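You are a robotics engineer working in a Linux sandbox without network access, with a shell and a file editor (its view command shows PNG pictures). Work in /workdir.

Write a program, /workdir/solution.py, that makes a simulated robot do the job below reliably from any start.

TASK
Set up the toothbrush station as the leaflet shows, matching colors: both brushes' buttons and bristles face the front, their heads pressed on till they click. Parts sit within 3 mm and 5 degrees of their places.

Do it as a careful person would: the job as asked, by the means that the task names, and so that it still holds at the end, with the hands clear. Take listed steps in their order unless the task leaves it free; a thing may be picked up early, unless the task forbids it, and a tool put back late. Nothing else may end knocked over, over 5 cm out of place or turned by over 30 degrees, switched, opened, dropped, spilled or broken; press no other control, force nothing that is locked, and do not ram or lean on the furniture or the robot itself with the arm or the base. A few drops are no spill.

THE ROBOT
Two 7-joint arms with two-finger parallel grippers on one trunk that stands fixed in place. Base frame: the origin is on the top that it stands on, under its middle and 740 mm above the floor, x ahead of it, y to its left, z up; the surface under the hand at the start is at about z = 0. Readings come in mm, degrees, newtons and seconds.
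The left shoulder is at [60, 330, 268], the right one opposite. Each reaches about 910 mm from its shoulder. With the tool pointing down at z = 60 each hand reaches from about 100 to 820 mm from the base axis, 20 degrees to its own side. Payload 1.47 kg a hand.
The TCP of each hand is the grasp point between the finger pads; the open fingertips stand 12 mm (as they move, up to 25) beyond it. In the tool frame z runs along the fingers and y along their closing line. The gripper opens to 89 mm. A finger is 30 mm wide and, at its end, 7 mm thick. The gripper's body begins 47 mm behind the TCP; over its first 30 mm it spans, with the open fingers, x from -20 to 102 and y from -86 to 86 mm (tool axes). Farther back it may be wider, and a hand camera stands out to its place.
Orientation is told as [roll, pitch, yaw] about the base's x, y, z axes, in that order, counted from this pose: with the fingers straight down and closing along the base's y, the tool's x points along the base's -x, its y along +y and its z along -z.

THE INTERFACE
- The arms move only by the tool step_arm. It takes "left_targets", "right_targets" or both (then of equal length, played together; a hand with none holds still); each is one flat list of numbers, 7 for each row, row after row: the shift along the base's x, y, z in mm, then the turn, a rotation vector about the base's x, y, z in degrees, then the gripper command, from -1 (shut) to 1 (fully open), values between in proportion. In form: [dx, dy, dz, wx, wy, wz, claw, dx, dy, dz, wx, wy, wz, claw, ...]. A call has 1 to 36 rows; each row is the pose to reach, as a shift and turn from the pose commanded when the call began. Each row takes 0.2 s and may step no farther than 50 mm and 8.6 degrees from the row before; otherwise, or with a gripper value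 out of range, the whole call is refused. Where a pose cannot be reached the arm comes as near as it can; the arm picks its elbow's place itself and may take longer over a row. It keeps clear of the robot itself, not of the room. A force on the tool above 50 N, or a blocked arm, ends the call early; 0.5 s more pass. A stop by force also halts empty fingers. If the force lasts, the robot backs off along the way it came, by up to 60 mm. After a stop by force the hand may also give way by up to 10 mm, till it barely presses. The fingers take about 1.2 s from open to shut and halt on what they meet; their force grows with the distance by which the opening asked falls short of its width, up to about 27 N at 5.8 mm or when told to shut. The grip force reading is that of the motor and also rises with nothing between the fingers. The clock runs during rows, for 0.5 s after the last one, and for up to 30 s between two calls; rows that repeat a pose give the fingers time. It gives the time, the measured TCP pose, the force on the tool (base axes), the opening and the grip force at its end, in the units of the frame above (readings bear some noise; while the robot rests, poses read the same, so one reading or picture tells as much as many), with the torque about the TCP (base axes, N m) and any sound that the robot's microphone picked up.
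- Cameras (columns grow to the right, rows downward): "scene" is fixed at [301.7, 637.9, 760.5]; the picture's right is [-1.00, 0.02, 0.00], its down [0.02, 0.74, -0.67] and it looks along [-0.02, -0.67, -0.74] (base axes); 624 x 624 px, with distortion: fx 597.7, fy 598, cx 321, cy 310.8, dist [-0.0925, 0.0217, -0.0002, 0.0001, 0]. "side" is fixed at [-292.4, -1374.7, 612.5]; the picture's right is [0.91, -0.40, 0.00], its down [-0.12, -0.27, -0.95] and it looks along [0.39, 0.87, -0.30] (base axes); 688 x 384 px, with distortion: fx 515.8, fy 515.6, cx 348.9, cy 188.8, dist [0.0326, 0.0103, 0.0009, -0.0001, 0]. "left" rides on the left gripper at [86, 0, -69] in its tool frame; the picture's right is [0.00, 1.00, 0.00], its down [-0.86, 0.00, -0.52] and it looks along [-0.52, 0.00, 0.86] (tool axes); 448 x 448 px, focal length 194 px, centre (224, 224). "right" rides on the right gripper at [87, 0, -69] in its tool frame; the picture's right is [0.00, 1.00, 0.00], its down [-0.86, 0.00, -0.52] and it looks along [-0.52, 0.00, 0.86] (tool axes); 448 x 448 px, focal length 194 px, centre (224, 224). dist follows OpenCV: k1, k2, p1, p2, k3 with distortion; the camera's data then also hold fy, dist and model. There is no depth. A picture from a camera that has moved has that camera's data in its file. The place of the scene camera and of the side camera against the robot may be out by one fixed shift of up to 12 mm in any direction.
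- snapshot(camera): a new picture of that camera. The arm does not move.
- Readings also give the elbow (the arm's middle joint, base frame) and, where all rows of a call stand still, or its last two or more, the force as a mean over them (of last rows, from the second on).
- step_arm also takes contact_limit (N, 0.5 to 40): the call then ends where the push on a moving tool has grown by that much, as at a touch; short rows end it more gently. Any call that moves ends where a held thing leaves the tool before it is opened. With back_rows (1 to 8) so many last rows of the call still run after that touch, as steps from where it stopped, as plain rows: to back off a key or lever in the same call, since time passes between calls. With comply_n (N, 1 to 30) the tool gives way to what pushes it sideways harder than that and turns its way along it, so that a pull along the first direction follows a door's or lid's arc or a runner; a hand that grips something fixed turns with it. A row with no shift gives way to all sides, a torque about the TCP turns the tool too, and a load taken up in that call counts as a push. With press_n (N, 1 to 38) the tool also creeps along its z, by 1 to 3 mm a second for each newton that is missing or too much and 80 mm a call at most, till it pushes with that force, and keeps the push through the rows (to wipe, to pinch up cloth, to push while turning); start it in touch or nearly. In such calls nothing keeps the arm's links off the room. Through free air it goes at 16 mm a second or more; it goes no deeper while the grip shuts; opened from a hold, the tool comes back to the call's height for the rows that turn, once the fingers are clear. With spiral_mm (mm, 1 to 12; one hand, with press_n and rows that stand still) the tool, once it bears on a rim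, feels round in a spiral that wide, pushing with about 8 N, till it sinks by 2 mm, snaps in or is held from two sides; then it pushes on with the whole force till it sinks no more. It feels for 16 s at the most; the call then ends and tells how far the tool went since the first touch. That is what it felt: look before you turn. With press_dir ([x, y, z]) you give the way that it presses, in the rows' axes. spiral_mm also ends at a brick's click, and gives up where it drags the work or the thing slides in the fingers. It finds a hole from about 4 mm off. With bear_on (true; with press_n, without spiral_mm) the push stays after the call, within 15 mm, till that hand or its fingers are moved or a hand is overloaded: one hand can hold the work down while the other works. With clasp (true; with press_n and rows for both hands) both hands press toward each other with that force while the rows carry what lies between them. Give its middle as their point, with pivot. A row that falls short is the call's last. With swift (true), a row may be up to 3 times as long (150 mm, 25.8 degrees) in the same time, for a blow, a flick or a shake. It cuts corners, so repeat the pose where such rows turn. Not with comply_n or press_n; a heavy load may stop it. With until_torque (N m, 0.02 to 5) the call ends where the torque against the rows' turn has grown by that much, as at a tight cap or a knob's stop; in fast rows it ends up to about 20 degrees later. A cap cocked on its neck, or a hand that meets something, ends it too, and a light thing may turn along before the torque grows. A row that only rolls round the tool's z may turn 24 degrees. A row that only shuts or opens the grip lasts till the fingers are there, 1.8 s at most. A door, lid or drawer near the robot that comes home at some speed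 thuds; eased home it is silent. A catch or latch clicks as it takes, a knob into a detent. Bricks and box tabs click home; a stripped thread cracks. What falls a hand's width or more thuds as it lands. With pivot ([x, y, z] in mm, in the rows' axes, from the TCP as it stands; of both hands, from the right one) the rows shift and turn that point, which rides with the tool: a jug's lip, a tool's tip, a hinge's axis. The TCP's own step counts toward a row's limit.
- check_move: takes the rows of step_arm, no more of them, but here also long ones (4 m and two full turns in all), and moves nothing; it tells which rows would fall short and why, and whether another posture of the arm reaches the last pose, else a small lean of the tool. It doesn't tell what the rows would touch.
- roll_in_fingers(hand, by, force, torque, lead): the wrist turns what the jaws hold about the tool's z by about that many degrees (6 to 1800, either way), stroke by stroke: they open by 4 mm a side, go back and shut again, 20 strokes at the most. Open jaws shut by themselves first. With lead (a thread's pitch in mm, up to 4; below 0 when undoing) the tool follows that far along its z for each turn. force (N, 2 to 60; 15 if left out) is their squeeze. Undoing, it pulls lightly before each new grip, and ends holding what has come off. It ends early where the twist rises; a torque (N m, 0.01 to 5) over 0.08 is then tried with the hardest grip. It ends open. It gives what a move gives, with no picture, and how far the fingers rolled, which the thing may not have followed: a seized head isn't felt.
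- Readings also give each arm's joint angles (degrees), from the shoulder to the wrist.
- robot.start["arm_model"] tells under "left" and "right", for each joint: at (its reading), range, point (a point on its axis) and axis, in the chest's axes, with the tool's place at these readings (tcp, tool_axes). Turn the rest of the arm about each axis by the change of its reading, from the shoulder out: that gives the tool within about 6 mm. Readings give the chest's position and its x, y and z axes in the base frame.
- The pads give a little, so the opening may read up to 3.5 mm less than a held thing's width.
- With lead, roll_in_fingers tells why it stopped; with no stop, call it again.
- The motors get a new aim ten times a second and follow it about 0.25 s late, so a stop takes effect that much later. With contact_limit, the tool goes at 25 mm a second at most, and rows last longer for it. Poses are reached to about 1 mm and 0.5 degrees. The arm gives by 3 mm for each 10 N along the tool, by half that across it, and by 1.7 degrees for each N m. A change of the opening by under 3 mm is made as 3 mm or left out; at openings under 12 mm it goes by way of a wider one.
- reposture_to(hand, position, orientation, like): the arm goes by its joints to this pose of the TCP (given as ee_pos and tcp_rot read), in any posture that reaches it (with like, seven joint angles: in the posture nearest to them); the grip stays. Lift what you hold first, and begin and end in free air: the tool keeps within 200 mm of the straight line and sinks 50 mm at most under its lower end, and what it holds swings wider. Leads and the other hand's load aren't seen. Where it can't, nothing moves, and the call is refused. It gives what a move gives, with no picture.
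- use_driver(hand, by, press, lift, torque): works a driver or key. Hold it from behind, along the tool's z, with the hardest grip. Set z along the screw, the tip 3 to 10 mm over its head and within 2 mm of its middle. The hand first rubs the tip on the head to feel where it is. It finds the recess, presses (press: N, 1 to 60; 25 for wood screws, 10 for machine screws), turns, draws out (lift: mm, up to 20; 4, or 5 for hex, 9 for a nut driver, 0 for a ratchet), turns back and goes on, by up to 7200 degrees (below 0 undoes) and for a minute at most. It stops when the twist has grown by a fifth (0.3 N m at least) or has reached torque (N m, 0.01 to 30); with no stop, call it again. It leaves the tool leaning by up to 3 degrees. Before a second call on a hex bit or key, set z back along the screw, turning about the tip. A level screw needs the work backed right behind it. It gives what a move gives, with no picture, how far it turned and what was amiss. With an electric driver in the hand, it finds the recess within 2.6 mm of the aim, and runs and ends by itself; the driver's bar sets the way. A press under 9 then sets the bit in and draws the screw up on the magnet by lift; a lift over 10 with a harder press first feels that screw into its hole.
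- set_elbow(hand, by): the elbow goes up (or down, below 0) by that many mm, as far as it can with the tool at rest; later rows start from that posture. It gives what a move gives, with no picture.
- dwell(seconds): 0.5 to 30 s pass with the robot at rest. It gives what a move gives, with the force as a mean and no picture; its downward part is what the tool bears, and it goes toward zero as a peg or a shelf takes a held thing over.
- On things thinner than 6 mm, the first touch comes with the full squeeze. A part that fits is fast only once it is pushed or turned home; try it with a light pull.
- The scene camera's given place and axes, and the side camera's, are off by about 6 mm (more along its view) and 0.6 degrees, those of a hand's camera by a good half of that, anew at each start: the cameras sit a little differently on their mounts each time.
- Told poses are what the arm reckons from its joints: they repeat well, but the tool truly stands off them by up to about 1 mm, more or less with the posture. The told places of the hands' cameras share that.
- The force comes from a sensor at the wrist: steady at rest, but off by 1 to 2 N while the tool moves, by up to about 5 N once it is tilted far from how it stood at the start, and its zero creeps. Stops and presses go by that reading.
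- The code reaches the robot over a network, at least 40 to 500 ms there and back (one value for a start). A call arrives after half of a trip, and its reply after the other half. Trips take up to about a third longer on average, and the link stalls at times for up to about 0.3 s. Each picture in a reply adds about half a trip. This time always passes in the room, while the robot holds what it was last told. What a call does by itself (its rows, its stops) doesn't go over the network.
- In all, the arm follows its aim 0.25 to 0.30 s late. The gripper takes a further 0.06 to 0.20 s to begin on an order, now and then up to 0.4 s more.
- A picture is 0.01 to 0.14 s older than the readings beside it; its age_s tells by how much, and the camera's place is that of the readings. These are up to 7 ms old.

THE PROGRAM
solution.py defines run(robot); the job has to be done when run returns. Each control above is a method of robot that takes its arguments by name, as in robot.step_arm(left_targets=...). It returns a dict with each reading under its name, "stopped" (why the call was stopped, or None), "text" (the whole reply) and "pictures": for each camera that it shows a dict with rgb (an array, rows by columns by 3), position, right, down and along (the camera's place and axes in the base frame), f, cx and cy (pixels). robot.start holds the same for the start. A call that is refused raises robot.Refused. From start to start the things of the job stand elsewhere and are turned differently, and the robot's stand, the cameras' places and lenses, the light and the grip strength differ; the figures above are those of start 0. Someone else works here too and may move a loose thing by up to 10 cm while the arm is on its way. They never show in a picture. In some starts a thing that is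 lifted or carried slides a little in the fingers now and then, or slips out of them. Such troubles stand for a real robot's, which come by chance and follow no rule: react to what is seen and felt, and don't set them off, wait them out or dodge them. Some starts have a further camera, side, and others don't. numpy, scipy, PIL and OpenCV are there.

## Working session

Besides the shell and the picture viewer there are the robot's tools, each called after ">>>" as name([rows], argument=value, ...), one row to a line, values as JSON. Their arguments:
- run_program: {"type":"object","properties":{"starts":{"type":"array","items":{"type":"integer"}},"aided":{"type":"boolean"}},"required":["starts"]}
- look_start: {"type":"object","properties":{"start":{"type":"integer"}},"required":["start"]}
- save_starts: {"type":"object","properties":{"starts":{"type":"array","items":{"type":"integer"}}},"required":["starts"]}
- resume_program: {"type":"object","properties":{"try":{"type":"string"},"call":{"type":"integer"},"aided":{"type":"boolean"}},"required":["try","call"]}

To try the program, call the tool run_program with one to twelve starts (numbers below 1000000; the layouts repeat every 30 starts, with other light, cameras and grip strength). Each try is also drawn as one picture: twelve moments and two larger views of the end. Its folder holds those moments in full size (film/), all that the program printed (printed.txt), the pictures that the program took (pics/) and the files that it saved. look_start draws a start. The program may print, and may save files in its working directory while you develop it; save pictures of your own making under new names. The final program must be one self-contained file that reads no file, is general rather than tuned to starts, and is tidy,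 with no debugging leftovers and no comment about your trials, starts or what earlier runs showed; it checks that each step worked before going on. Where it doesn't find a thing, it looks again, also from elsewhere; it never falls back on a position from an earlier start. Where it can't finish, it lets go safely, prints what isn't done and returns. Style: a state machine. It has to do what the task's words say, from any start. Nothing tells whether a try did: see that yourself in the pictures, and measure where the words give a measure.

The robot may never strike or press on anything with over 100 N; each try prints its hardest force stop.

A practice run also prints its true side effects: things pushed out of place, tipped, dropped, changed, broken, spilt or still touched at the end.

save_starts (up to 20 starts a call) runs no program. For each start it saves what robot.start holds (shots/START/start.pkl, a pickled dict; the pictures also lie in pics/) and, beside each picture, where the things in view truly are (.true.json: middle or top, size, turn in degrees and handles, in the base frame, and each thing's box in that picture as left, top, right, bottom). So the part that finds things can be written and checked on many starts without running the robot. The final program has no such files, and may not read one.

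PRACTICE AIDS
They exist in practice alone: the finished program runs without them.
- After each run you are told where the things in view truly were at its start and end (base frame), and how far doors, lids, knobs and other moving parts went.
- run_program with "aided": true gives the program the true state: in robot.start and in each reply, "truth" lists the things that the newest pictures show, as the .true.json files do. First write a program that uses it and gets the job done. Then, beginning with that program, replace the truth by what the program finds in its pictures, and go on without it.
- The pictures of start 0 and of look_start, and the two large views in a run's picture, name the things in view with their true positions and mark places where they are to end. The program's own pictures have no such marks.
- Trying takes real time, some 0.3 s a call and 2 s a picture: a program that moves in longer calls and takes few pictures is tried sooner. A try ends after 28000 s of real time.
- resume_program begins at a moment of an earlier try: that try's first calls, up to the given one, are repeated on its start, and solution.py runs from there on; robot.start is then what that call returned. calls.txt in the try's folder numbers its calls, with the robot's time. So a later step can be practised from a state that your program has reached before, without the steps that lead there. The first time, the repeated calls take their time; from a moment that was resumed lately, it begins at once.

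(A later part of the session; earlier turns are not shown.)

```bash
cd /workdir; cat > summ.py <<'E'
import json,glob,sys,pickle
from collections import defaultdict
by=defaultdict(dict)
for s in range(30):
    for f in glob.glob(f'shots/{s}/pics/*.true.json'):
        for t in json.load(open(f))['things']:
            by[t['name']][s]=t
print({n:len(d) for n,d in by.items()})
for n,d in by.items():
    if 'head' in n or 'handle' in n or 'cup' in n or 'timer' in n or 'drawer' in n: continue
    print(n)
    for s,t in sorted(d.items()):
        print('  ',s,{k:v for k,v in t.items() if k not in('name','box')})
E
python3 summ.py | cut -c1-200; ls shots/*/pics/*side.png | wc -l
```

```text
{'blue toothbrush handle': 30, 'pink toothbrush handle': 30, 'green brush head': 30, 'yellow brush head': 30, 'brush head cover': 30, 'upturned gargle cup': 30, 'sand timer': 30, 'drip drawer': 30, 'b
toothbrush station base
   0 {'centre': [348.0, -30.0, 34.0], 'size': [260.0, 100.0, 50.0], 'yaw': -90.0, 'tilt': 0, 'foot_top_z': [9.0, 59.0]}
   1 {'centre': [398.0, -30.0, 34.0], 'size': [260.0, 100.0, 50.0], 'yaw': -90.0, 'tilt': 0, 'foot_top_z': [9.0, 59.0]}
   2 {'centre': [398.0, -30.0, 34.0], 'size': [260.0, 100.0, 50.0], 'yaw': -90.0, 'tilt': 0, 'foot_top_z': [8.0, 59.0]}
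   3 {'centre': [398.0, 20.0, 34.0], 'size': [260.0, 100.0, 50.0], 'yaw': -90.0, 'tilt': 0, 'foot_top_z': [9.0, 59.0]}
   4 {'centre': [398.0, 20.0, 34.0], 'size': [260.0, 100.0, 50.0], 'yaw': -90.0, 'tilt': 0, 'foot_top_z': [9.0, 59.0]}
   5 {'centre': [398.0, -80.0, 34.0], 'size': [260.0, 100.0, 50.0], 'yaw': -90.0, 'tilt': 0, 'foot_top_z': [9.0, 59.0]}
   6 {'centre': [398.0, -30.0, 34.0], 'size': [260.0, 100.0, 50.0], 'yaw': -90.0, 'tilt': 0, 'foot_top_z': [8.0, 59.0]}
   7 {'centre': [348.0, 20.0, 34.0], 'size': [260.0, 100.0, 50.0], 'yaw': -90.0, 'tilt': 0, 'foot_top_z': [9.0, 59.0]}
   8 {'centre': [398.0, -80.0, 34.0], 'size': [260.0, 100.0, 50.0], 'yaw': -90.0, 'tilt': 0, 'foot_top_z': [9.0, 59.0]}
   9 {'centre': [398.0, 70.0, 34.0], 'size': [260.0, 100.0, 50.0], 'yaw': -90.0, 'tilt': 0, 'foot_top_z': [8.0, 59.0]}
   10 {'centre': [348.0, 20.0, 34.0], 'size': [260.0, 100.0, 50.0], 'yaw': -90.0, 'tilt': 0, 'foot_top_z': [8.0, 59.0]}
   11 {'centre': [398.0, 70.0, 34.0], 'size': [260.0, 100.0, 50.0], 'yaw': -90.0, 'tilt': 0, 'foot_top_z': [8.0, 59.0]}
   12 {'centre': [398.0, 70.0, 34.0], 'size': [260.0, 100.0, 50.0], 'yaw': -90.0, 'tilt': 0, 'foot_top_z': [8.0, 59.0]}
   13 {'centre': [398.0, 70.0, 34.0], 'size': [260.0, 100.0, 50.0], 'yaw': -90.0, 'tilt': 0, 'foot_top_z': [8.0, 59.0]}
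   14 {'centre': [398.0, -30.0, 34.0], 'size': [260.0, 100.0, 50.0], 'yaw': -90.0, 'tilt': 0, 'foot_top_z': [8.0, 59.0]}
   15 {'centre': [348.0, 20.0, 34.0], 'size': [260.0, 100.0, 50.0], 'yaw': -90.0, 'tilt': 0, 'foot_top_z': [8.0, 59.0]}
   16 {'centre': [398.0, -80.0, 34.0], 'size': [260.0, 100.0, 50.0], 'yaw': -90.0, 'tilt': 0, 'foot_top_z': [8.0, 59.0]}
   17 {'centre': [348.0, 20.0, 34.0], 'size': [260.0, 100.0, 50.0], 'yaw': -90.0, 'tilt': 0, 'foot_top_z': [8.0, 59.0]}
   18 {'centre': [398.0, -30.0, 34.0], 'size': [260.0, 100.0, 50.0], 'yaw': -90.0, 'tilt': 0, 'foot_top_z': [9.0, 59.0]}
   19 {'centre': [348.0, 20.0, 34.0], 'size': [260.0, 100.0, 50.0], 'yaw': -90.0, 'tilt': 0, 'foot_top_z': [9.0, 59.0]}
   20 {'centre': [398.0, 70.0, 34.0], 'size': [260.0, 100.0, 50.0], 'yaw': -90.0, 'tilt': 0, 'foot_top_z': [9.0, 59.0]}
   21 {'centre': [398.0, -80.0, 34.0], 'size': [260.0, 100.0, 50.0], 'yaw': -90.0, 'tilt': 0, 'foot_top_z': [9.0, 59.0]}
   22 {'centre': [348.0, 20.0, 34.0], 'size': [260.0, 100.0, 50.0], 'yaw': -90.0, 'tilt': 0, 'foot_top_z': [9.0, 59.0]}
   23 {'centre': [398.0, -30.0, 34.0], 'size': [260.0, 100.0, 50.0], 'yaw': -90.0, 'tilt': 0, 'foot_top_z': [9.0, 59.0]}
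   24 {'centre': [398.0, 70.0, 34.0], 'size': [260.0, 100.0, 50.0], 'yaw': -90.0, 'tilt': 0, 'foot_top_z': [9.0, 59.0]}
   25 {'centre': [398.0, -30.0, 34.0], 'size': [260.0, 100.0, 50.0], 'yaw': -90.0, 'tilt': 0, 'foot_top_z': [9.0, 59.0]}
   26 {'centre': [398.0, -80.0, 34.0], 'size': [260.0, 100.0, 50.0], 'yaw': -90.0, 'tilt': 0, 'foot_top_z': [9.0, 59.0]}
   27 {'centre': [398.0, -30.0, 34.0], 'size': [260.0, 100.0, 50.0], 'yaw': -90.0, 'tilt': 0, 'foot_top_z': [9.0, 59.0]}
   28 {'centre': [398.0, -30.0, 34.0], 'size': [260.0, 100.0, 50.0], 'yaw': -90.0, 'tilt': 0, 'foot_top_z': [9.0, 59.0]}
   29 {'centre': [398.0, -30.0, 34.0], 'size': [260.0, 100.0, 50.0], 'yaw': -90.0, 'tilt': 0, 'foot_top_z': [9.0, 59.0]}
toothbrush station leaflet
   0 {'centre': [590.0, -49.0, 133.0], 'size': [420.0, 193.0, 265.0], 'yaw': -90.0, 'tilt': 0, 'foot_top_z': [0.0, 265.0]}
   1 {'centre': [640.0, -68.0, 133.0], 'size': [420.0, 193.0, 265.0], 'yaw': -89.0, 'tilt': 0, 'foot_top_z': [0.0, 265.0]}
   2 {'centre': [640.0, -68.0, 133.0], 'size': [420.0, 193.0, 265.0], 'yaw': -88.0, 'tilt': 0, 'foot_top_z': [0.0, 265.0]}
   3 {'centre': [650.0, -51.0, 133.0], 'size': [420.0, 193.0, 265.0], 'yaw': -91.0, 'tilt': 0, 'foot_top_z': [0.0, 265.0]}
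   4 {'centre': [635.0, 24.0, 133.0], 'size': [420.0, 193.0, 265.0], 'yaw': -89.0, 'tilt': 0, 'foot_top_z': [0.0, 265.0]}
   5 {'centre': [640.0, -103.0, 133.0], 'size': [420.0, 193.0, 265.0], 'yaw': -92.0, 'tilt': 0, 'foot_top_z': [0.0, 265.0]}
   6 {'centre': [640.0, -50.0, 133.0], 'size': [420.0, 193.0, 265.0], 'yaw': -90.0, 'tilt': 0, 'foot_top_z': [0.0, 265.0]}
   7 {'centre': [603.0, -10.0, 133.0], 'size': [420.0, 193.0, 265.0], 'yaw': -90.0, 'tilt': 0, 'foot_top_z': [0.0, 265.0]}
   8 {'centre': [635.0, -162.0, 133.0], 'size': [420.0, 193.0, 265.0], 'yaw': -91.0, 'tilt': 0, 'foot_top_z': [0.0, 265.0]}
   9 {'centre': [641.0, 63.0, 133.0], 'size': [420.0, 193.0, 265.0], 'yaw': -92.0, 'tilt': 0, 'foot_top_z': [0.0, 265.0]}
   10 {'centre': [590.0, 0.0, 133.0], 'size': [420.0, 193.0, 265.0], 'yaw': -90.0, 'tilt': 0, 'foot_top_z': [0.0, 265.0]}
   11 {'centre': [647.0, 60.0, 133.0], 'size': [420.0, 193.0, 265.0], 'yaw': -88.0, 'tilt': 0, 'foot_top_z': [0.0, 265.0]}
   12 {'centre': [634.0, 66.0, 133.0], 'size': [420.0, 193.0, 265.0], 'yaw': -91.0, 'tilt': 0, 'foot_top_z': [0.0, 265.0]}
   13 {'centre': [644.0, 54.0, 133.0], 'size': [420.0, 193.0, 265.0], 'yaw': -88.0, 'tilt': 0, 'foot_top_z': [0.0, 265.0]}
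   14 {'centre': [642.0, -126.0, 133.0], 'size': [420.0, 193.0, 265.0], 'yaw': -88.0, 'tilt': 0, 'foot_top_z': [0.0, 265.0]}
   15 {'centre': [591.0, 23.0, 133.0], 'size': [420.0, 193.0, 265.0], 'yaw': -92.0, 'tilt': 0, 'foot_top_z': [0.0, 265.0]}
   16 {'centre': [647.0, -110.0, 133.0], 'size': [420.0, 193.0, 265.0], 'yaw': -89.0, 'tilt': 0, 'foot_top_z': [0.0, 265.0]}
   17 {'centre': [583.0, 21.0, 133.0], 'size': [420.0, 193.0, 265.0], 'yaw': -91.0, 'tilt': 0, 'foot_top_z': [0.0, 265.0]}
   18 {'centre': [635.0, -69.0, 133.0], 'size': [420.0, 193.0, 265.0], 'yaw': -89.0, 'tilt': 0, 'foot_top_z': [0.0, 265.0]}
   19 {'centre': [597.0, 39.0, 133.0], 'size': [420.0, 193.0, 265.0], 'yaw': -89.0, 'tilt': 0, 'foot_top_z': [0.0, 265.0]}
   20 {'centre': [640.0, 50.0, 133.0], 'size': [420.0, 193.0, 265.0], 'yaw': -90.0, 'tilt': 0, 'foot_top_z': [0.0, 265.0]}
   21 {'centre': [640.0, -100.0, 133.0], 'size': [420.0, 193.0, 265.0], 'yaw': -92.0, 'tilt': 0, 'foot_top_z': [0.0, 265.0]}
   22 {'centre': [598.0, 26.0, 133.0], 'size': [420.0, 193.0, 265.0], 'yaw': -90.0, 'tilt': 0, 'foot_top_z': [0.0, 265.0]}
   23 {'centre': [643.0, -104.0, 133.0], 'size': [420.0, 193.0, 265.0], 'yaw': -89.0, 'tilt': 0, 'foot_top_z': [0.0, 265.0]}
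   24 {'centre': [642.0, 86.0, 133.0], 'size': [420.0, 193.0, 265.0], 'yaw': -88.0, 'tilt': 0, 'foot_top_z': [0.0, 265.0]}
   25 {'centre': [641.0, -58.0, 133.0], 'size': [420.0, 193.0, 265.0], 'yaw': -88.0, 'tilt': 0, 'foot_top_z': [0.0, 265.0]}
   26 {'centre': [643.0, -95.0, 133.0], 'size': [420.0, 193.0, 265.0], 'yaw': -88.0, 'tilt': 0, 'foot_top_z': [0.0, 265.0]}
   27 {'centre': [637.0, 2.0, 133.0], 'size': [420.0, 193.0, 265.0], 'yaw': -89.0, 'tilt': 0, 'foot_top_z': [0.0, 265.0]}
   28 {'centre': [641.0, -75.0, 133.0], 'size': [420.0, 193.0, 265.0], 'yaw': -93.0, 'tilt': 0, 'foot_top_z': [0.0, 265.0]}
   29 {'centre': [647.0, -7.0, 133.0], 'size': [420.0, 193.0, 265.0], 'yaw': -91.0, 'tilt': 0, 'foot_top_z': [0.0, 265.0]}
toothbrush board
   0 {'centre': [308.0, -30.0, 11.0], 'size': [780.0, 320.0, 21.0], 'yaw': -90.0, 'tilt': 0, 'foot_top_z': [0.0, 23.0]}
   1 {'centre': [358.0, -30.0, 11.0], 'size': [780.0, 320.0, 21.0], 'yaw': -90.0, 'tilt': 0, 'foot_top_z': [0.0, 23.0]}
   2 {'centre': [358.0, -30.0, 11.0], 'size': [780.0, 320.0, 21.0], 'yaw': -90.0, 'tilt': 0, 'foot_top_z': [0.0, 22.0]}
   3 {'centre': [358.0, 20.0, 11.0], 'size': [780.0, 320.0, 21.0], 'yaw': -90.0, 'tilt': 0, 'foot_top_z': [0.0, 23.0]}
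   4 {'centre': [358.0, 20.0, 11.0], 'size': [780.0, 320.0, 21.0], 'yaw': -90.0, 'tilt': 0, 'foot_top_z': [0.0, 23.0]}
   5 {'centre': [358.0, -80.0, 11.0], 'size': [780.0, 320.0, 21.0], 'yaw': -90.0, 'tilt': 0, 'foot_top_z': [0.0, 23.0]}
   6 {'centre': [358.0, -30.0, 11.0], 'size': [780.0, 320.0, 21.0], 'yaw': -90.0, 'tilt': 0, 'foot_top_z': [0.0, 22.0]}
   7 {'centre': [308.0, 20.0, 11.0], 'size': [780.0, 320.0, 21.0], 'yaw': -90.0, 'tilt': 0, 'foot_top_z': [0.0, 23.0]}
   8 {'centre': [358.0, -80.0, 11.0], 'size': [780.0, 320.0, 21.0], 'yaw': -90.0, 'tilt': 0, 'foot_top_z': [0.0, 23.0]}
   9 {'centre': [358.0, 70.0, 11.0], 'size': [780.0, 320.0, 21.0], 'yaw': -90.0, 'tilt': 0, 'foot_top_z': [0.0, 22.0]}
   10 {'centre': [308.0, 20.0, 11.0], 'size': [780.0, 320.0, 21.0], 'yaw': -90.0, 'tilt': 0, 'foot_top_z': [0.0, 22.0]}
   11 {'centre': [358.0, 70.0, 11.0], 'size': [780.0, 320.0, 21.0], 'yaw': -90.0, 'tilt': 0, 'foot_top_z': [0.0, 22.0]}
   12 {'centre': [358.0, 70.0, 11.0], 'size': [780.0, 320.0, 21.0], 'yaw': -90.0, 'tilt': 0, 'foot_top_z': [0.0, 22.0]}
   13 {'centre': [358.0, 70.0, 11.0], 'size': [780.0, 320.0, 21.0], 'yaw': -90.0, 'tilt': 0, 'foot_top_z': [0.0, 22.0]}
   14 {'centre': [358.0, -30.0, 11.0], 'size': [780.0, 320.0, 21.0], 'yaw': -90.0, 'tilt': 0, 'foot_top_z': [0.0, 22.0]}
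   15 {'centre': [308.0, 20.0, 11.0], 'size': [780.0, 320.0, 21.0], 'yaw': -90.0, 'tilt': 0, 'foot_top_z': [0.0, 22.0]}
   16 {'centre': [358.0, -80.0, 11.0], 'size': [780.0, 320.0, 21.0], 'yaw': -90.0, 'tilt': 0, 'foot_top_z': [0.0, 22.0]}
   17 {'centre': [308.0, 20.0, 11.0], 'size': [780.0, 320.0, 21.0], 'yaw': -90.0, 'tilt': 0, 'foot_top_z': [0.0, 22.0]}
   18 {'centre': [358.0, -30.0, 11.0], 'size': [780.0, 320.0, 21.0], 'yaw': -90.0, 'tilt': 0, 'foot_top_z': [0.0, 23.0]}
   19 {'centre': [308.0, 20.0, 11.0], 'size': [780.0, 320.0, 21.0], 'yaw': -90.0, 'tilt': 0, 'foot_top_z': [0.0, 23.0]}
   20 {'centre': [358.0, 70.0, 11.0], 'size': [780.0, 320.0, 21.0], 'yaw': -90.0, 'tilt': 0, 'foot_top_z': [0.0, 23.0]}
   21 {'centre': [358.0, -80.0, 11.0], 'size': [780.0, 320.0, 21.0], 'yaw': -90.0, 'tilt': 0, 'foot_top_z': [0.0, 23.0]}
   22 {'centre': [308.0, 20.0, 11.0], 'size': [780.0, 320.0, 21.0], 'yaw': -90.0, 'tilt': 0, 'foot_top_z': [0.0, 23.0]}
   23 {'centre': [358.0, -30.0, 11.0], 'size': [780.0, 320.0, 21.0], 'yaw': -90.0, 'tilt': 0, 'foot_top_z': [0.0, 23.0]}
   24 {'centre': [358.0, 70.0, 11.0], 'size': [780.0, 320.0, 21.0], 'yaw': -90.0, 'tilt': 0, 'foot_top_z': [0.0, 23.0]}
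   25 {'centre': [358.0, -30.0, 11.0], 'size': [780.0, 320.0, 21.0], 'yaw': -90.0, 'tilt': 0, 'foot_top_z': [0.0, 23.0]}
   26 {'centre': [358.0, -80.0, 11.0], 'size': [780.0, 320.0, 21.0], 'yaw': -90.0, 'tilt': 0, 'foot_top_z': [0.0, 23.0]}
   27 {'centre': [358.0, -30.0, 11.0], 'size': [780.0, 320.0, 21.0], 'yaw': -90.0, 'tilt': 0, 'foot_top_z': [0.0, 23.0]}
   28 {'centre': [358.0, -30.0, 11.0], 'size': [780.0, 320.0, 21.0], 'yaw': -90.0, 'tilt': 0, 'foot_top_z': [0.0, 22.0]}
   29 {'centre': [358.0, -30.0, 11.0], 'size': [780.0, 320.0, 21.0], 'yaw': -90.0, 'tilt': 0, 'foot_top_z': [0.0, 23.0]}
lavender guest soap
   1 {'centre': [417.0, 430.0, 19.0], 'size': [46.0, 34.0, 22.0], 'yaw': -86.0, 'tilt': 0, 'foot_top_z': [8.0, 30.0]}
   3 {'centre': [483.0, 480.0, 19.0], 'size': [46.0, 34.0, 22.0], 'yaw': -93.0, 'tilt': 0, 'foot_top_z': [8.0, 30.0]}
   5 {'centre': [483.0, 380.0, 19.0], 'size': [46.0, 34.0, 22.0], 'yaw': -93.0, 'tilt': 0, 'foot_top_z': [8.0, 30.0]}
   8 {'centre': [483.0, 380.0, 19.0], 'size': [46.0, 34.0, 22.0], 'yaw': -93.0, 'tilt': 0, 'foot_top_z': [8.0, 30.0]}
   9 {'centre': [483.0, 530.0, 19.0], 'size': [46.0, 34.0, 22.0], 'yaw': -93.0, 'tilt': 0, 'foot_top_z': [8.0, 30.0]}
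   13 {'centre': [483.0, 530.0, 19.0], 'size': [46.0, 34.0, 22.0], 'yaw': -93.0, 'tilt': 0, 'foot_top_z': [8.0, 30.0]}
   15 {'centre': [433.0, 480.0, 19.0], 'size': [46.0, 34.0, 22.0], 'yaw': -93.0, 'tilt': 0, 'foot_top_z': [8.0, 30.0]}
   16 {'centre': [417.0, 380.0, 19.0], 'size': [46.0, 34.0, 22.0], 'yaw': -86.0, 'tilt': 0, 'foot_top_z': [8.0, 30.0]}
   19 {'centre': [367.0, 480.0, 19.0], 'size': [46.0, 34.0, 22.0], 'yaw': -86.0, 'tilt': 0, 'foot_top_z': [8.0, 30.0]}
   20 {'centre': [483.0, 530.0, 19.0], 'size': [46.0, 34.0, 22.0], 'yaw': -93.0, 'tilt': 0, 'foot_top_z': [8.0, 30.0]}
   22 {'centre': [367.0, 480.0, 19.0], 'size': [46.0, 34.0, 22.0], 'yaw': -86.0, 'tilt': 0, 'foot_top_z': [8.0, 30.0]}
   23 {'centre': [417.0, 430.0, 19.0], 'size': [46.0, 34.0, 22.0], 'yaw': -86.0, 'tilt': 0, 'foot_top_z': [8.0, 30.0]}
   26 {'centre': [417.0, 380.0, 19.0], 'size': [46.0, 34.0, 22.0], 'yaw': -86.0, 'tilt': 0, 'foot_top_z': [8.0, 30.0]}
   28 {'centre': [417.0, 430.0, 19.0], 'size': [46.0, 34.0, 22.0], 'yaw': -86.0, 'tilt': 0, 'foot_top_z': [8.0, 30.0]}
blue guest towel
   2 {'centre': [349.0, -552.0, 22.0], 'corners': [[230.0, -518.0, 26.0], [217.0, -589.0, 34.0], [460.0, -631.0, 19.0], [402.0, -405.0, 13.0]], 'top_z': 79.0, 'own_corners': [[425.0, -649.0, 3.0], [32
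   4 {'centre': [349.0, -502.0, 22.0], 'corners': [[229.0, -468.0, 26.0], [216.0, -539.0, 34.0], [460.0, -581.0, 19.0], [402.0, -355.0, 13.0]], 'top_z': 79.0, 'own_corners': [[425.0, -599.0, 3.0], [32
   5 {'centre': [348.0, -602.0, 22.0], 'corners': [[229.0, -568.0, 26.0], [217.0, -639.0, 34.0], [460.0, -681.0, 19.0], [402.0, -455.0, 13.0]], 'top_z': 79.0, 'own_corners': [[424.0, -700.0, 3.0], [32
   6 {'centre': [349.0, -552.0, 22.0], 'corners': [[230.0, -518.0, 26.0], [217.0, -589.0, 34.0], [460.0, -631.0, 19.0], [402.0, -405.0, 13.0]], 'top_z': 79.0, 'own_corners': [[425.0, -649.0, 3.0], [32
   10 {'centre': [299.0, -502.0, 22.0], 'corners': [[179.0, -468.0, 26.0], [166.0, -539.0, 34.0], [410.0, -581.0, 19.0], [352.0, -355.0, 13.0]], 'top_z': 79.0, 'own_corners': [[375.0, -600.0, 3.0], [2
   11 {'centre': [348.0, -452.0, 22.0], 'corners': [[229.0, -418.0, 26.0], [216.0, -489.0, 34.0], [460.0, -531.0, 19.0], [402.0, -305.0, 13.0]], 'top_z': 79.0, 'own_corners': [[424.0, -550.0, 3.0], [3
   12 {'centre': [349.0, -452.0, 22.0], 'corners': [[230.0, -418.0, 27.0], [217.0, -489.0, 35.0], [460.0, -531.0, 19.0], [402.0, -305.0, 13.0]], 'top_z': 79.0, 'own_corners': [[425.0, -549.0, 3.0], [3
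   13 {'centre': [349.0, -452.0, 22.0], 'corners': [[229.0, -418.0, 26.0], [217.0, -489.0, 34.0], [460.0, -531.0, 19.0], [402.0, -305.0, 13.0]], 'top_z': 79.0, 'own_corners': [[425.0, -549.0, 3.0], [3
   14 {'centre': [349.0, -552.0, 22.0], 'corners': [[229.0, -518.0, 26.0], [216.0, -589.0, 34.0], [460.0, -631.0, 19.0], [402.0, -405.0, 13.0]], 'top_z': 79.0, 'own_corners': [[425.0, -649.0, 3.0], [3
   15 {'centre': [299.0, -502.0, 22.0], 'corners': [[179.0, -468.0, 26.0], [167.0, -539.0, 34.0], [410.0, -581.0, 19.0], [353.0, -356.0, 13.0]], 'top_z': 79.0, 'own_corners': [[375.0, -600.0, 3.0], [2
   16 {'centre': [349.0, -602.0, 22.0], 'corners': [[230.0, -568.0, 26.0], [217.0, -639.0, 34.0], [460.0, -681.0, 19.0], [402.0, -455.0, 13.0]], 'top_z': 79.0, 'own_corners': [[425.0, -699.0, 3.0], [3
   17 {'centre': [298.0, -502.0, 22.0], 'corners': [[179.0, -468.0, 26.0], [166.0, -539.0, 34.0], [410.0, -581.0, 19.0], [352.0, -356.0, 13.0]], 'top_z': 79.0, 'own_corners': [[374.0, -600.0, 3.0], [2
   18 {'centre': [349.0, -552.0, 22.0], 'corners': [[229.0, -518.0, 26.0], [217.0, -589.0, 34.0], [460.0, -631.0, 19.0], [402.0, -405.0, 13.0]], 'top_z': 79.0, 'own_corners': [[425.0, -649.0, 3.0], [3
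   19 {'centre': [299.0, -502.0, 22.0], 'corners': [[180.0, -468.0, 26.0], [167.0, -539.0, 35.0], [410.0, -581.0, 19.0], [352.0, -355.0, 13.0]], 'top_z': 79.0, 'own_corners': [[375.0, -600.0, 3.0], [2
   20 {'centre': [348.0, -452.0, 22.0], 'corners': [[229.0, -418.0, 26.0], [216.0, -489.0, 34.0], [460.0, -531.0, 19.0], [402.0, -305.0, 13.0]], 'top_z': 79.0, 'own_corners': [[424.0, -550.0, 3.0], [3
   21 {'centre': [348.0, -602.0, 22.0], 'corners': [[230.0, -568.0, 27.0], [217.0, -639.0, 35.0], [460.0, -681.0, 19.0], [402.0, -455.0, 13.0]], 'top_z': 79.0, 'own_corners': [[424.0, -700.0, 3.0], [3
   22 {'centre': [299.0, -502.0, 22.0], 'corners': [[179.0, -468.0, 26.0], [166.0, -539.0, 34.0], [410.0, -581.0, 19.0], [352.0, -355.0, 13.0]], 'top_z': 79.0, 'own_corners': [[375.0, -600.0, 3.0], [2
   23 {'centre': [349.0, -552.0, 22.0], 'corners': [[229.0, -518.0, 26.0], [216.0, -589.0, 34.0], [460.0, -631.0, 19.0], [402.0, -405.0, 13.0]], 'top_z': 79.0, 'own_corners': [[425.0, -649.0, 3.0], [3
   24 {'centre': [349.0, -452.0, 22.0], 'corners': [[229.0, -418.0, 26.0], [217.0, -489.0, 34.0], [460.0, -531.0, 19.0], [402.0, -305.0, 13.0]], 'top_z': 79.0, 'own_corners': [[425.0, -549.0, 3.0], [3
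   25 {'centre': [349.0, -552.0, 22.0], 'corners': [[229.0, -518.0, 26.0], [216.0, -589.0, 34.0], [460.0, -631.0, 19.0], [402.0, -405.0, 13.0]], 'top_z': 79.0, 'own_corners': [[425.0, -649.0, 3.0], [3
   26 {'centre': [348.0, -602.0, 22.0], 'corners': [[229.0, -568.0, 26.0], [216.0, -639.0, 34.0], [460.0, -681.0, 19.0], [402.0, -455.0, 13.0]], 'top_z': 79.0, 'own_corners': [[424.0, -700.0, 3.0], [3
   27 {'centre': [349.0, -552.0, 22.0], 'corners': [[229.0, -518.0, 26.0], [217.0, -589.0, 34.0], [460.0, -631.0, 19.0], [402.0, -405.0, 13.0]], 'top_z': 79.0, 'own_corners': [[425.0, -649.0, 3.0], [3
   28 {'centre': [348.0, -552.0, 22.0], 'corners': [[229.0, -518.0, 26.0], [216.0, -589.0, 34.0], [460.0, -631.0, 19.0], [401.0, -404.0, 13.0]], 'top_z': 79.0, 'own_corners': [[424.0, -650.0, 3.0], [3
   29 {'centre': [348.0, -552.0, 22.0], 'corners': [[229.0, -518.0, 26.0], [216.0, -589.0, 34.0], [460.0, -631.0, 19.0], [402.0, -405.0, 13.0]], 'top_z': 79.0, 'own_corners': [[424.0, -650.0, 3.0], [3
bamboo towel tray
   4 {'centre': [628.0, -480.0, 14.0], 'size': [300.0, 220.0, 28.0], 'yaw': -90.0, 'tilt': 0, 'foot_top_z': [0.0, 28.0]}
   10 {'centre': [578.0, -480.0, 14.0], 'size': [300.0, 220.0, 28.0], 'yaw': -90.0, 'tilt': 0, 'foot_top_z': [0.0, 28.0]}
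   12 {'centre': [628.0, -430.0, 14.0], 'size': [300.0, 220.0, 28.0], 'yaw': -90.0, 'tilt': 0, 'foot_top_z': [0.0, 28.0]}
   14 {'centre': [628.0, -530.0, 14.0], 'size': [300.0, 220.0, 28.0], 'yaw': -90.0, 'tilt': 0, 'foot_top_z': [0.0, 28.0]}
   15 {'centre': [578.0, -480.0, 14.0], 'size': [300.0, 220.0, 28.0], 'yaw': -90.0, 'tilt': 0, 'foot_top_z': [0.0, 28.0]}
   17 {'centre': [578.0, -480.0, 14.0], 'size': [300.0, 220.0, 28.0], 'yaw': -90.0, 'tilt': 0, 'foot_top_z': [0.0, 28.0]}
   28 {'centre': [628.0, -530.0, 14.0], 'size': [300.0, 220.0, 28.0], 'yaw': -90.0, 'tilt': 0, 'foot_top_z': [0.0, 28.0]}
   29 {'centre': [628.0, -530.0, 14.0], 'size': [300.0, 220.0, 28.0], 'yaw': -90.0, 'tilt': 0, 'foot_top_z': [0.0, 28.0]}
30
```

```bash
cd /workdir; python3 -c "
from PIL import Image
import numpy as np
ims=[Image.open(f'shots/{s}/pics/000_scene.png') for s in range(6)]
W=Image.new('RGB',(624*3,624*2))
for i,m in enumerate(ims): W.paste(m,(624*(i%3),624*(i//3)))
W.save('/tmp/m.png')
"
```

```text
(no output)
```

View /tmp/m.png

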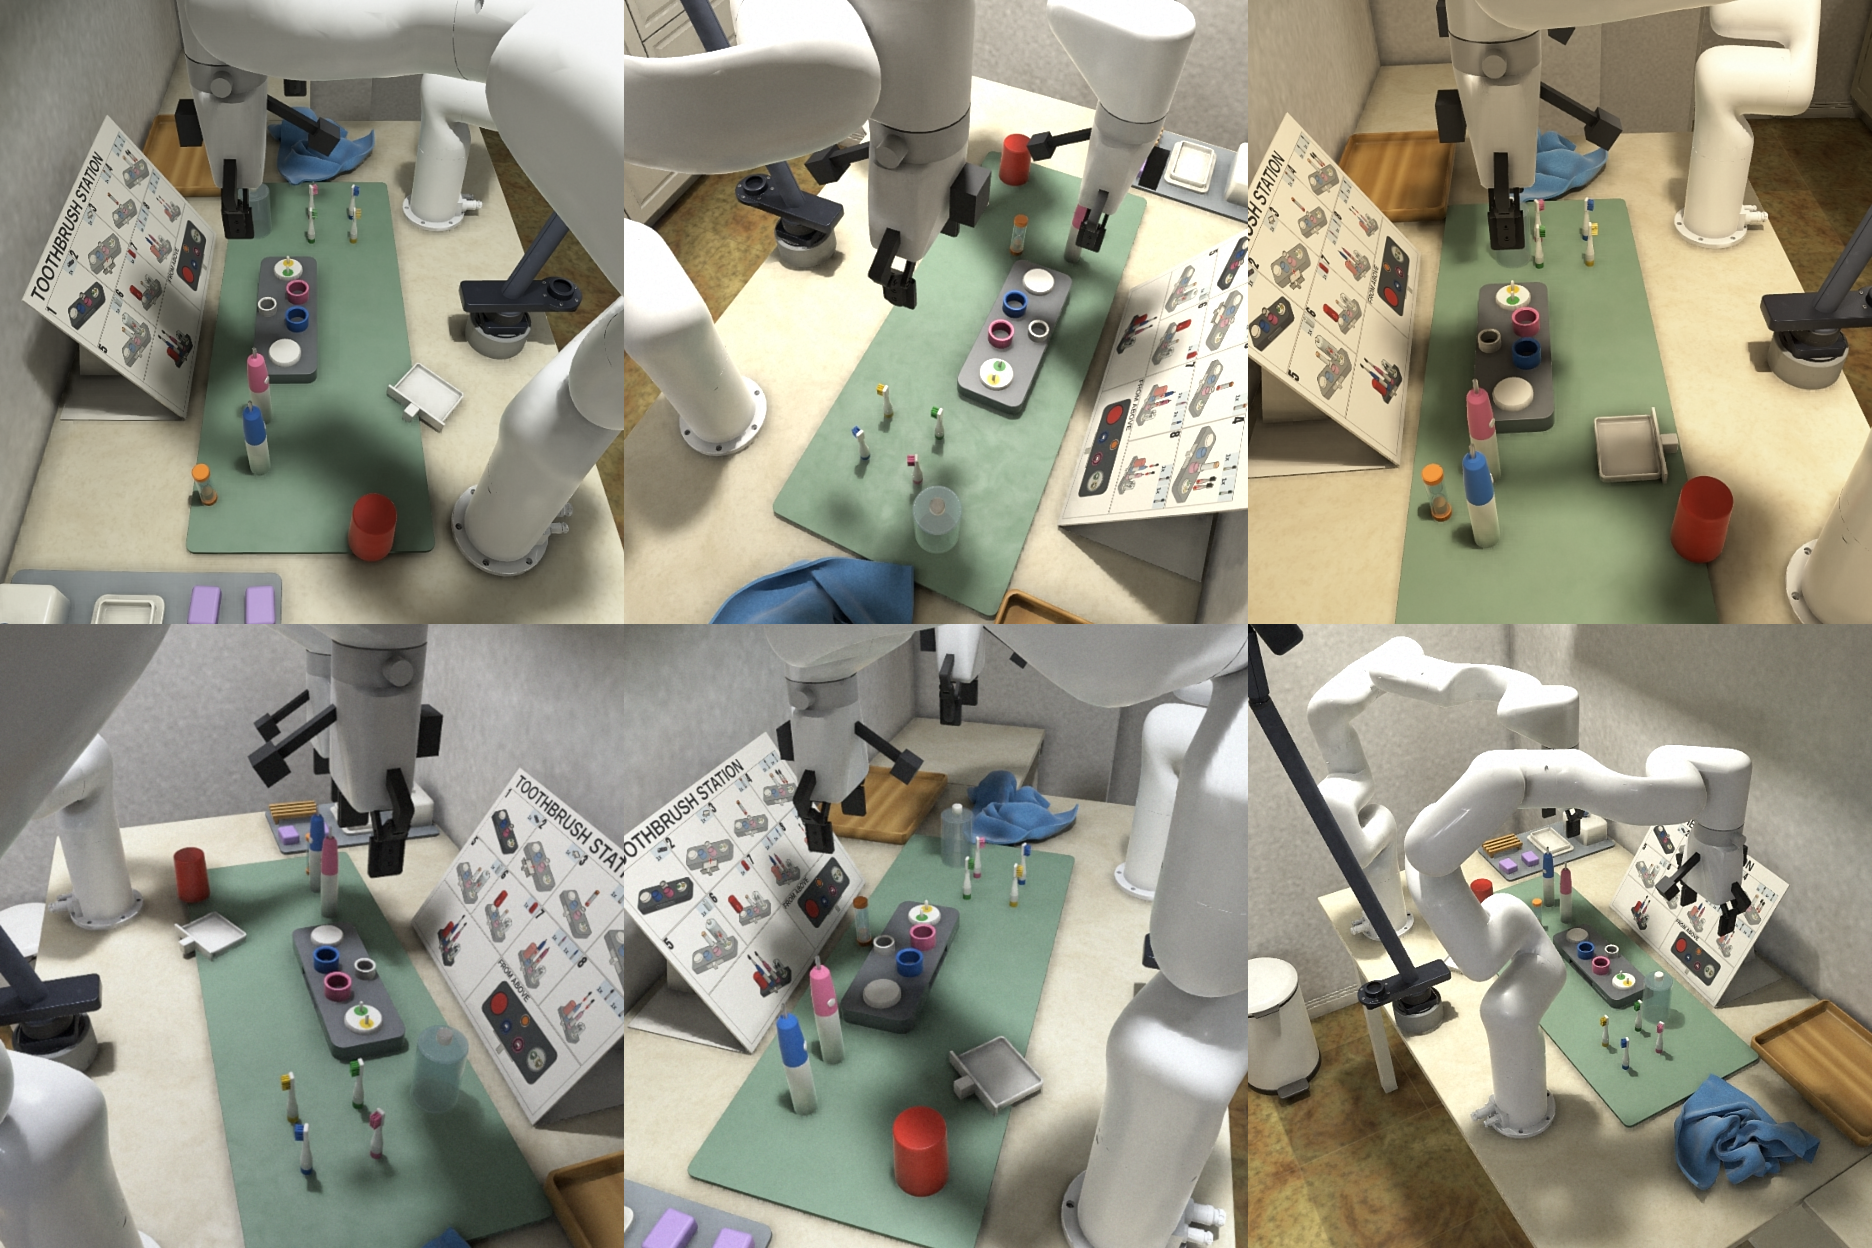

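```bash
mkdir -p /workdir/dev; cd /workdir; cat > dev/base.py <<'E'
import numpy as np, cv2, time, pickle
from scipy.spatial.transform import Rotation as Rot
R0=np.diag([-1.,1.,-1.])
def rpy(r,p,y): return Rot.from_euler('xyz',[r,p,y],degrees=True).as_matrix()@R0
class Arms:
    def __init__(s,robot):
        s.r=robot; s.last=robot.start; s.cmd={}; s.claw={}
        for h in('left','right'):
            s.cmd[h]=s.meas(h); s.claw[h]=1.0
    def meas(s,h):
        return np.array(s.last[h+'_ee_pos'],float), rpy(*s.last[h+'_tcp_rot'])
    def move(s,h,p=None,R=None,claw=None,step=40,rstep=8,hold=0,**kw):
        p0,Ra=s.cmd[h]
        p=p0 if p is None else np.array(p,float); R=Ra if R is None else R
        if claw is not None: s.claw[h]=claw
        w=Rot.from_matrix(R@Ra.T).as_rotvec(degrees=True); d=p-p0
        n=max(1,int(np.ceil(max(np.linalg.norm(d)/step,np.linalg.norm(w)/rstep))))
        rows=[]
        for i in list(range(1,n+1))+[n]*hold:
            rows+=list(d*i/n)+list(w*i/n)+[s.claw[h]]
        s.last=s.r.step_arm(**{h+'_targets':[float(x) for x in rows]},**kw)
        s.cmd[h]=(p,R)
        if s.last['stopped']:
            print('STOP',s.last['stopped']); s.cmd[h]=s.meas(h)
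        print(h,'want',np.round(p,1),'got',s.last[h+'_ee_pos'],s.last[h+'_tcp_rot'],'F',s.last[h+'_contact_force'],'gap',s.last[h+'_finger_gap'],'J',s.last[h+'_joint angles'],'t',s.last['time_s'],list(s.last.get('pictures',{})))
        return s.last
    def cam_at(s,h,c,R,**kw):
        return s.move(h,np.array(c)-R@np.array([86,0,-69.]),R,**kw)
E
cat > dev/e1.py <<'E'
def run(robot):
    a=Arms(robot)
    a.move('left',[300,300,380])
    R=rpy(0,-32,0)
    n=np.array([-0.89,0,0.45]); 
    for s_,y in [(235,-190),(235,-49),(235,90),(110,90),(110,-49),(110,-190)]:
        c=np.array([494,y,0])+s_*np.array([0.45,0,0.89])+n*175
        r=a.cam_at('right',c,R)
        r=robot.snapshot(camera='right')
    print(r['text'])
    print(r.keys())
E
cat dev/base.py dev/e1.py > solution.py
```

```text
(no output)
```

>>> run_program(starts=[0])

```text
start 0: the program ran to its end; ended at 17 s after 13 calls; force stops 0; side effects: none; picture: runs/003_start0/film.png
truly, at the start (base frame, mm): blue toothbrush handle middle [378.0, 240.0, 91.0], turned -70.0 degrees; pink toothbrush handle middle [378.0, 160.0, 91.0], turned -115.0 degrees; green brush head middle [306.0, -230.0, 48.0], turned -90.0 degrees; yellow brush head middle [226.0, -230.0, 48.0], turned -90.0 degrees; brush head cover middle [414.0, -267.0, 64.0], turned 28.0 degrees; upturned gargle cup middle [231.0, 343.0, 48.0], turned 135.0 degrees; sand timer middle [444.0, 287.0, 48.0], turned 100.0 degrees; drip drawer middle [138.0, 132.0, 17.0], turned 140.0 degrees; blue brush head middle [226.0, -299.0, 49.0], turned -110.0 degrees; pink brush head middle [306.0, -301.0, 49.0], turned -65.0 degrees; toothbrush station base middle [348.0, -30.0, 34.0], turned -90.0 degrees; toothbrush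 station leaflet middle [590.0, -49.0, 133.0], turned -90.0 degrees; toothbrush board middle [308.0, -30.0, 11.0], turned -90.0 degrees
truly, at the end (base frame, mm): blue toothbrush handle middle [378.0, 240.0, 91.0], turned -70.0 degrees; pink toothbrush handle middle [378.0, 160.0, 91.0], turned -115.0 degrees; green brush head middle [306.0, -230.0, 48.0], turned -90.0 degrees; yellow brush head middle [226.0, -230.0, 48.0], turned -90.0 degrees; brush head cover middle [414.0, -267.0, 64.0], turned 28.0 degrees; upturned gargle cup middle [231.0, 343.0, 48.0], turned 135.0 degrees; sand timer middle [444.0, 287.0, 48.0], turned 100.0 degrees; drip drawer middle [138.0, 132.0, 17.0], turned 140.0 degrees; blue brush head middle [226.0, -299.0, 49.0], turned -110.0 degrees; pink brush head middle [306.0, -301.0, 49.0], turned -65.0 degrees; toothbrush station leaflet middle [590.0, -49.0, 133.0], turned -90.0 degrees; toothbrush station base middle [348.0, -30.0, 34.0], turned -90.0 degrees; toothbrush board middle [308.0, -30.0, 11.0], turned -90.0 degrees; bamboo towel tray middle [578.0, -530.0, 14.0], turned -90.0 degrees; lavender guest soap middle [367.0, 430.0, 19.0], turned -86.0 degrees; lavender guest soap middle [433.0, 430.0, 19.0], turned -93.0 degrees
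left want [300. 300. 380.] got [300.2, 298.9, 380.5] [0.0, -0.1, -0.1] F [0.0, 0.0, 0.0] gap 88.8 J [39.9, -47.8, -17.5, 127.7, -13.1, 98.5, -154.1] t 2.8 []
right want [ 553.5 -190.   275. ] got [553.4, -189.8, 275.0] [-0.1, -31.6, -0.1] F [0.3, 0.3, 0.2] gap 88.8 J [58.3, -14.4, -38.4, 131.8, -35.0, 33.6, -136.4] t 5.0 []
right want [553.5 -49.  275. ] got [553.5, -48.5, 275.0] [-0.2, -31.7, -0.1] F [0.0, 0.5, 0.2] gap 88.8 J [63.6, 0.9, -29.6, 118.4, -28.6, 37.5, -126.4] t 7.3 []
right want [553.5  90.  275. ] got [554.1, 89.8, 275.0] [-0.2, -31.7, -0.2] F [-0.1, 0.3, 0.3] gap 88.8 J [69.4, 19.8, -27.0, 95.7, -19.1, 45.4, -123.3] t 9.5 []
right want [497.2  90.  163.7] got [497.5, 89.8, 163.3] [-0.1, -31.8, -0.1] F [0.0, 0.0, 0.2] gap 88.8 J [74.2, 20.6, -27.4, 112.6, -29.3, 31.2, -106.9] t 11.8 []
right want [497.2 -49.  163.7] got [496.7, -49.4, 163.8] [0.0, -31.9, 0.0] F [0.1, 0.3, 0.1] gap 88.8 J [72.6, 3.0, -37.5, 134.3, -45.3, 23.0, -105.3] t 14.2 []
right want [ 497.2 -190.   163.7] got [496.8, -190.6, 163.7] [0.0, -31.9, 0.1] F [-0.1, -0.1, -0.1] gap 88.8 J [63.8, -13.2, -47.9, 147.5, -61.8, 19.4, -110.7] t 16.4 []
taken
dict_keys(['stopped', 'text', 'taken', 'pictures'])
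```

```bash
cd /workdir; ls -R runs/003_start0; cat runs/003_start0/calls.txt | cut -c1-200; cat > dev/mont.py <<'E'
import sys,glob
from PIL import Image, ImageDraw
def mont(files,out='/tmp/m.png',cols=3,scale=1,rot=False,crop=None):
    ims=[]
    for f in files:
        m=Image.open(f).convert('RGB')
        if crop: m=m.crop(crop)
        if rot: m=m.rotate(180)
        m=m.resize((int(m.width*scale),int(m.height*scale)),Image.LANCZOS)
        ImageDraw.Draw(m).text((3,3),'/'.join(f.split('/')[-3:]),fill=(255,255,0))
        ims.append(m)
    w=max(m.width for m in ims);h=max(m.height for m in ims)
    W=Image.new('RGB',(w*cols,h*((len(ims)+cols-1)//cols)))
    for i,m in enumerate(ims): W.paste(m,(w*(i%cols),h*(i//cols)))
    W.save(out)
if __name__=='__main__':
    import argparse
    p=argparse.ArgumentParser(); p.add_argument('f',nargs='+'); p.add_argument('-c',type=int,default=3); p.add_argument('-s',type=float,default=1); p.add_argument('-r',action='store_true'); p.add_argument('-o',default='/tmp/m.png'); p.add_argument('-b',type=int,nargs=4)
    a=p.parse_args(); mont(a.f,a.o,a.c,a.s,a.r,a.b)
E
python3 dev/mont.py -r -s 1.4 $(ls runs/003_start0/pics/*right.png | tail -6)
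```

```text
runs/003_start0:
calls.txt
film
film.png
pics
printed.txt
solution.py

runs/003_start0/film:
00_0s.png
01_0s.png
02_5s.png
03_5s.png
04_5s.png
05_5s.png
06_12s.png
07_12s.png
08_12s.png
09_12s.png
10_17s.png
11_17s.png

runs/003_start0/pics:
000_left.json
000_left.png
000_right.json
000_right.png
000_scene.json
000_scene.png
000_side.json
000_side.png
004_right.json
004_right.png
006_right.json
006_right.png
008_right.json
008_right.png
011_right.json
011_right.png
013_right.json
013_right.png
015_right.json
015_right.png
1 2.8 s step_arm
2 5.0 s step_arm
3 5.4 s snapshot
4 7.3 s step_arm
5 7.7 s snapshot
6 9.5 s step_arm
7 9.9 s snapshot
8 11.8 s step_arm
9 12.2 s snapshot
10 14.2 s step_arm
11 14.5 s snapshot
12 16.4 s step_arm
13 16.7 s snapshot
```

View /tmp/m.png

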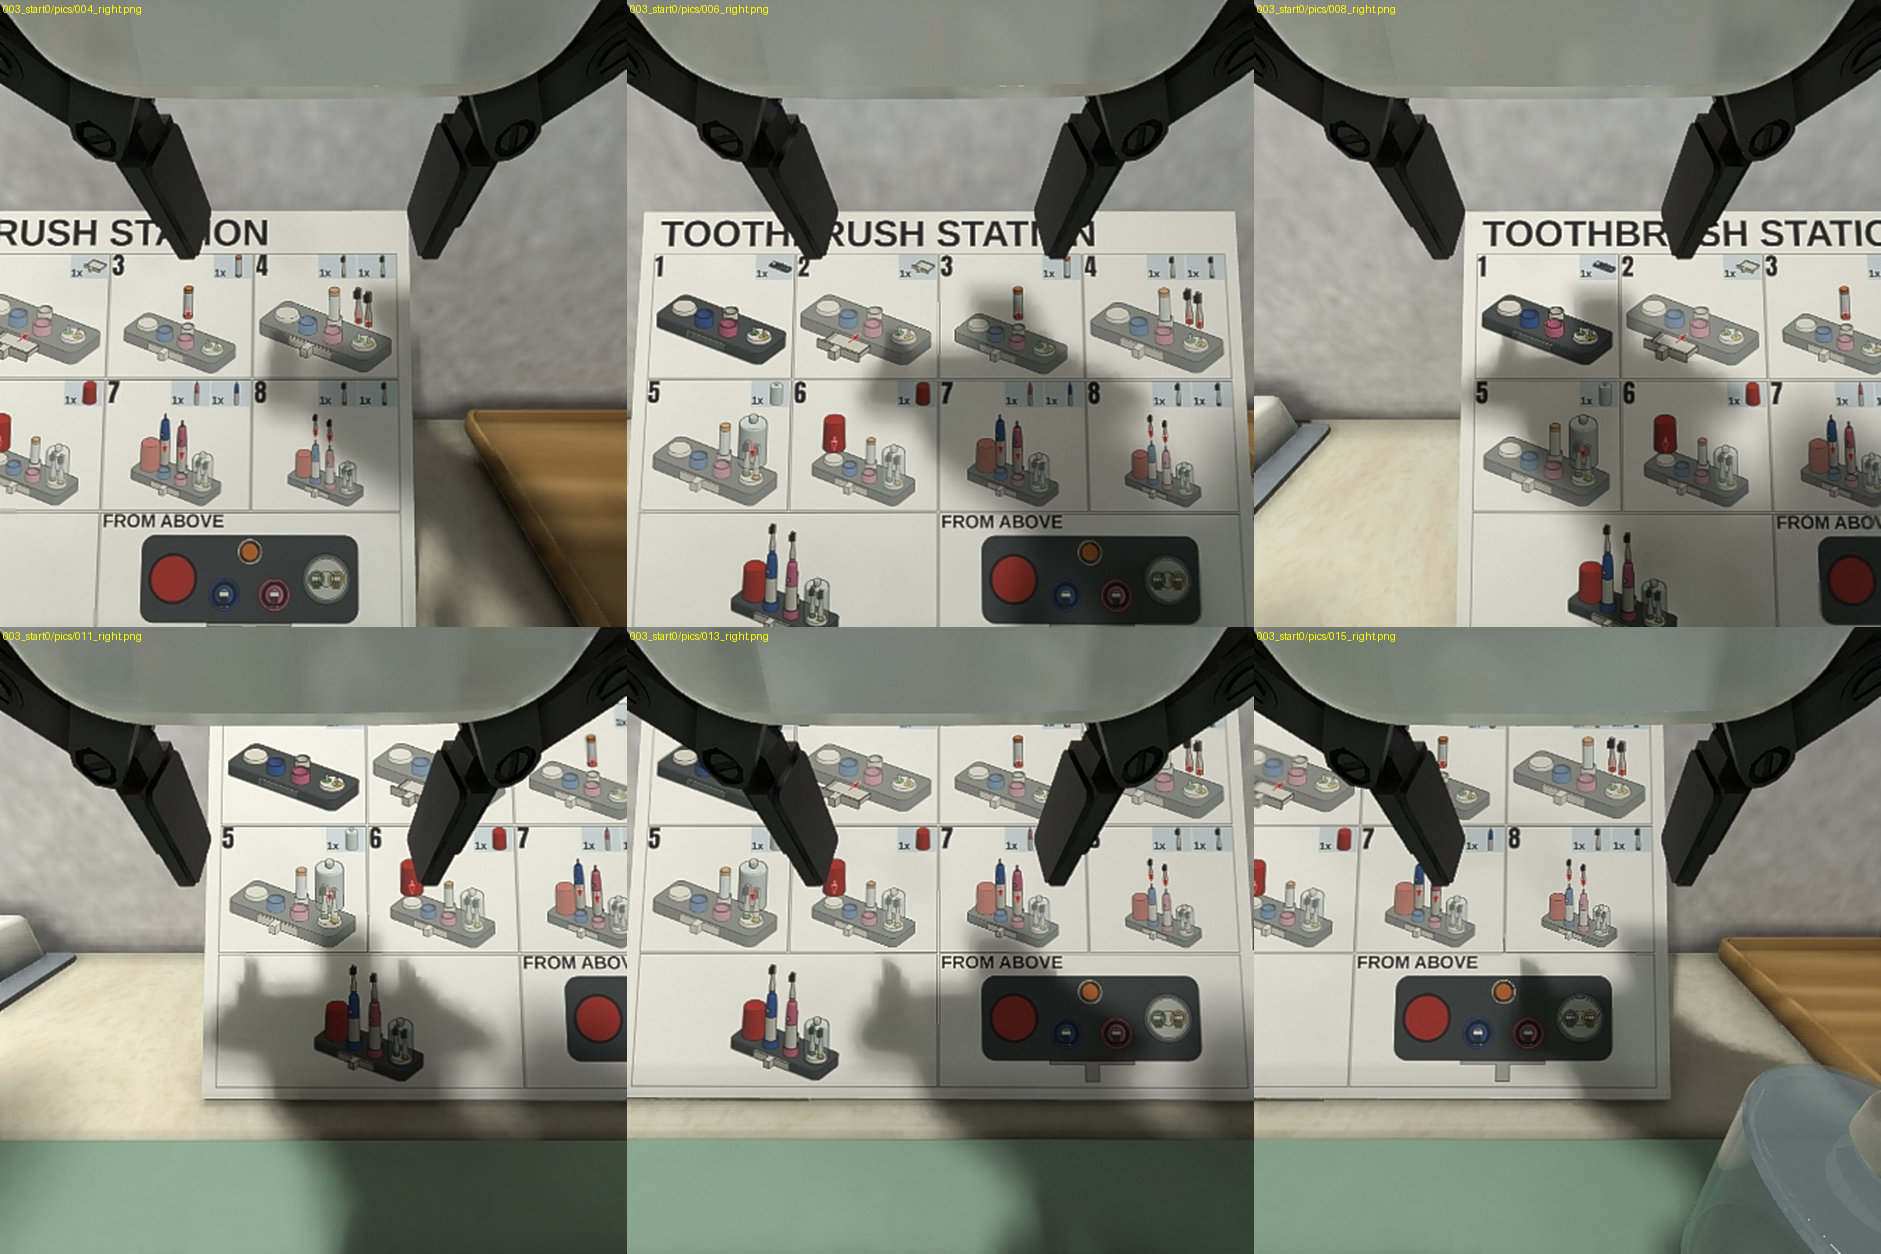

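```bash
cd /workdir; python3 - <<'E'
from PIL import Image
a=Image.open('runs/003_start0/pics/006_right.png').rotate(180).crop((0,170,448,448)).resize((448*4,278*4),Image.LANCZOS); a.save('/tmp/m.png')
a=Image.open('runs/003_start0/pics/015_right.png').rotate(180).crop((60,130,320,340)).resize((260*6,210*6),Image.LANCZOS); a.save('/tmp/m2.png')
E
cat > dev/e2.py <<'E'
def run(robot):
    a=Arms(robot)
    def shot(h,c,R,**kw):
        a.move(h,c,R,**kw); robot.snapshot(camera=h)
    a.move('left',[300,300,380])
    # base
    a.move('right',[327,-30,300])
    shot('right',[400,-30,150],rpy(0,0,0))
    shot('right',[400,-30,130],rpy(0,25,0))
    shot('right',[400,-115,130],rpy(0,25,0))
    shot('right',[390,-115,100],rpy(0,10,0))
    shot('right',[290,-30,70],rpy(0,-10,0))
    shot('right',[300,-30,150],rpy(0,0,0))
    # heads
    shot('right',[300,-230,200],rpy(0,0,0))
    shot('right',[226,-230,110],rpy(0,0,0))
    shot('right',[226,-299,110],rpy(0,0,0))
    shot('right',[306,-299,110],rpy(0,0,0))
    a.move('right',[306,-267,170])
    shot('right',[414,-267,160],rpy(0,0,0))
    a.move('right',[327,-250,300])
    shot('left',[378,200,215],rpy(0,0,0))
    shot('left',[378,240,200],rpy(0,0,0))
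    shot('left',[444,300,230],rpy(0,0,0))
    shot('left',[280,300,230],rpy(0,0,0))
    shot('left',[230,132,200],rpy(0,0,0))
    shot('left',[190,132,90],rpy(0,0,0))
E
cat dev/base.py dev/e2.py > solution.py
```

```text
(no output)
```

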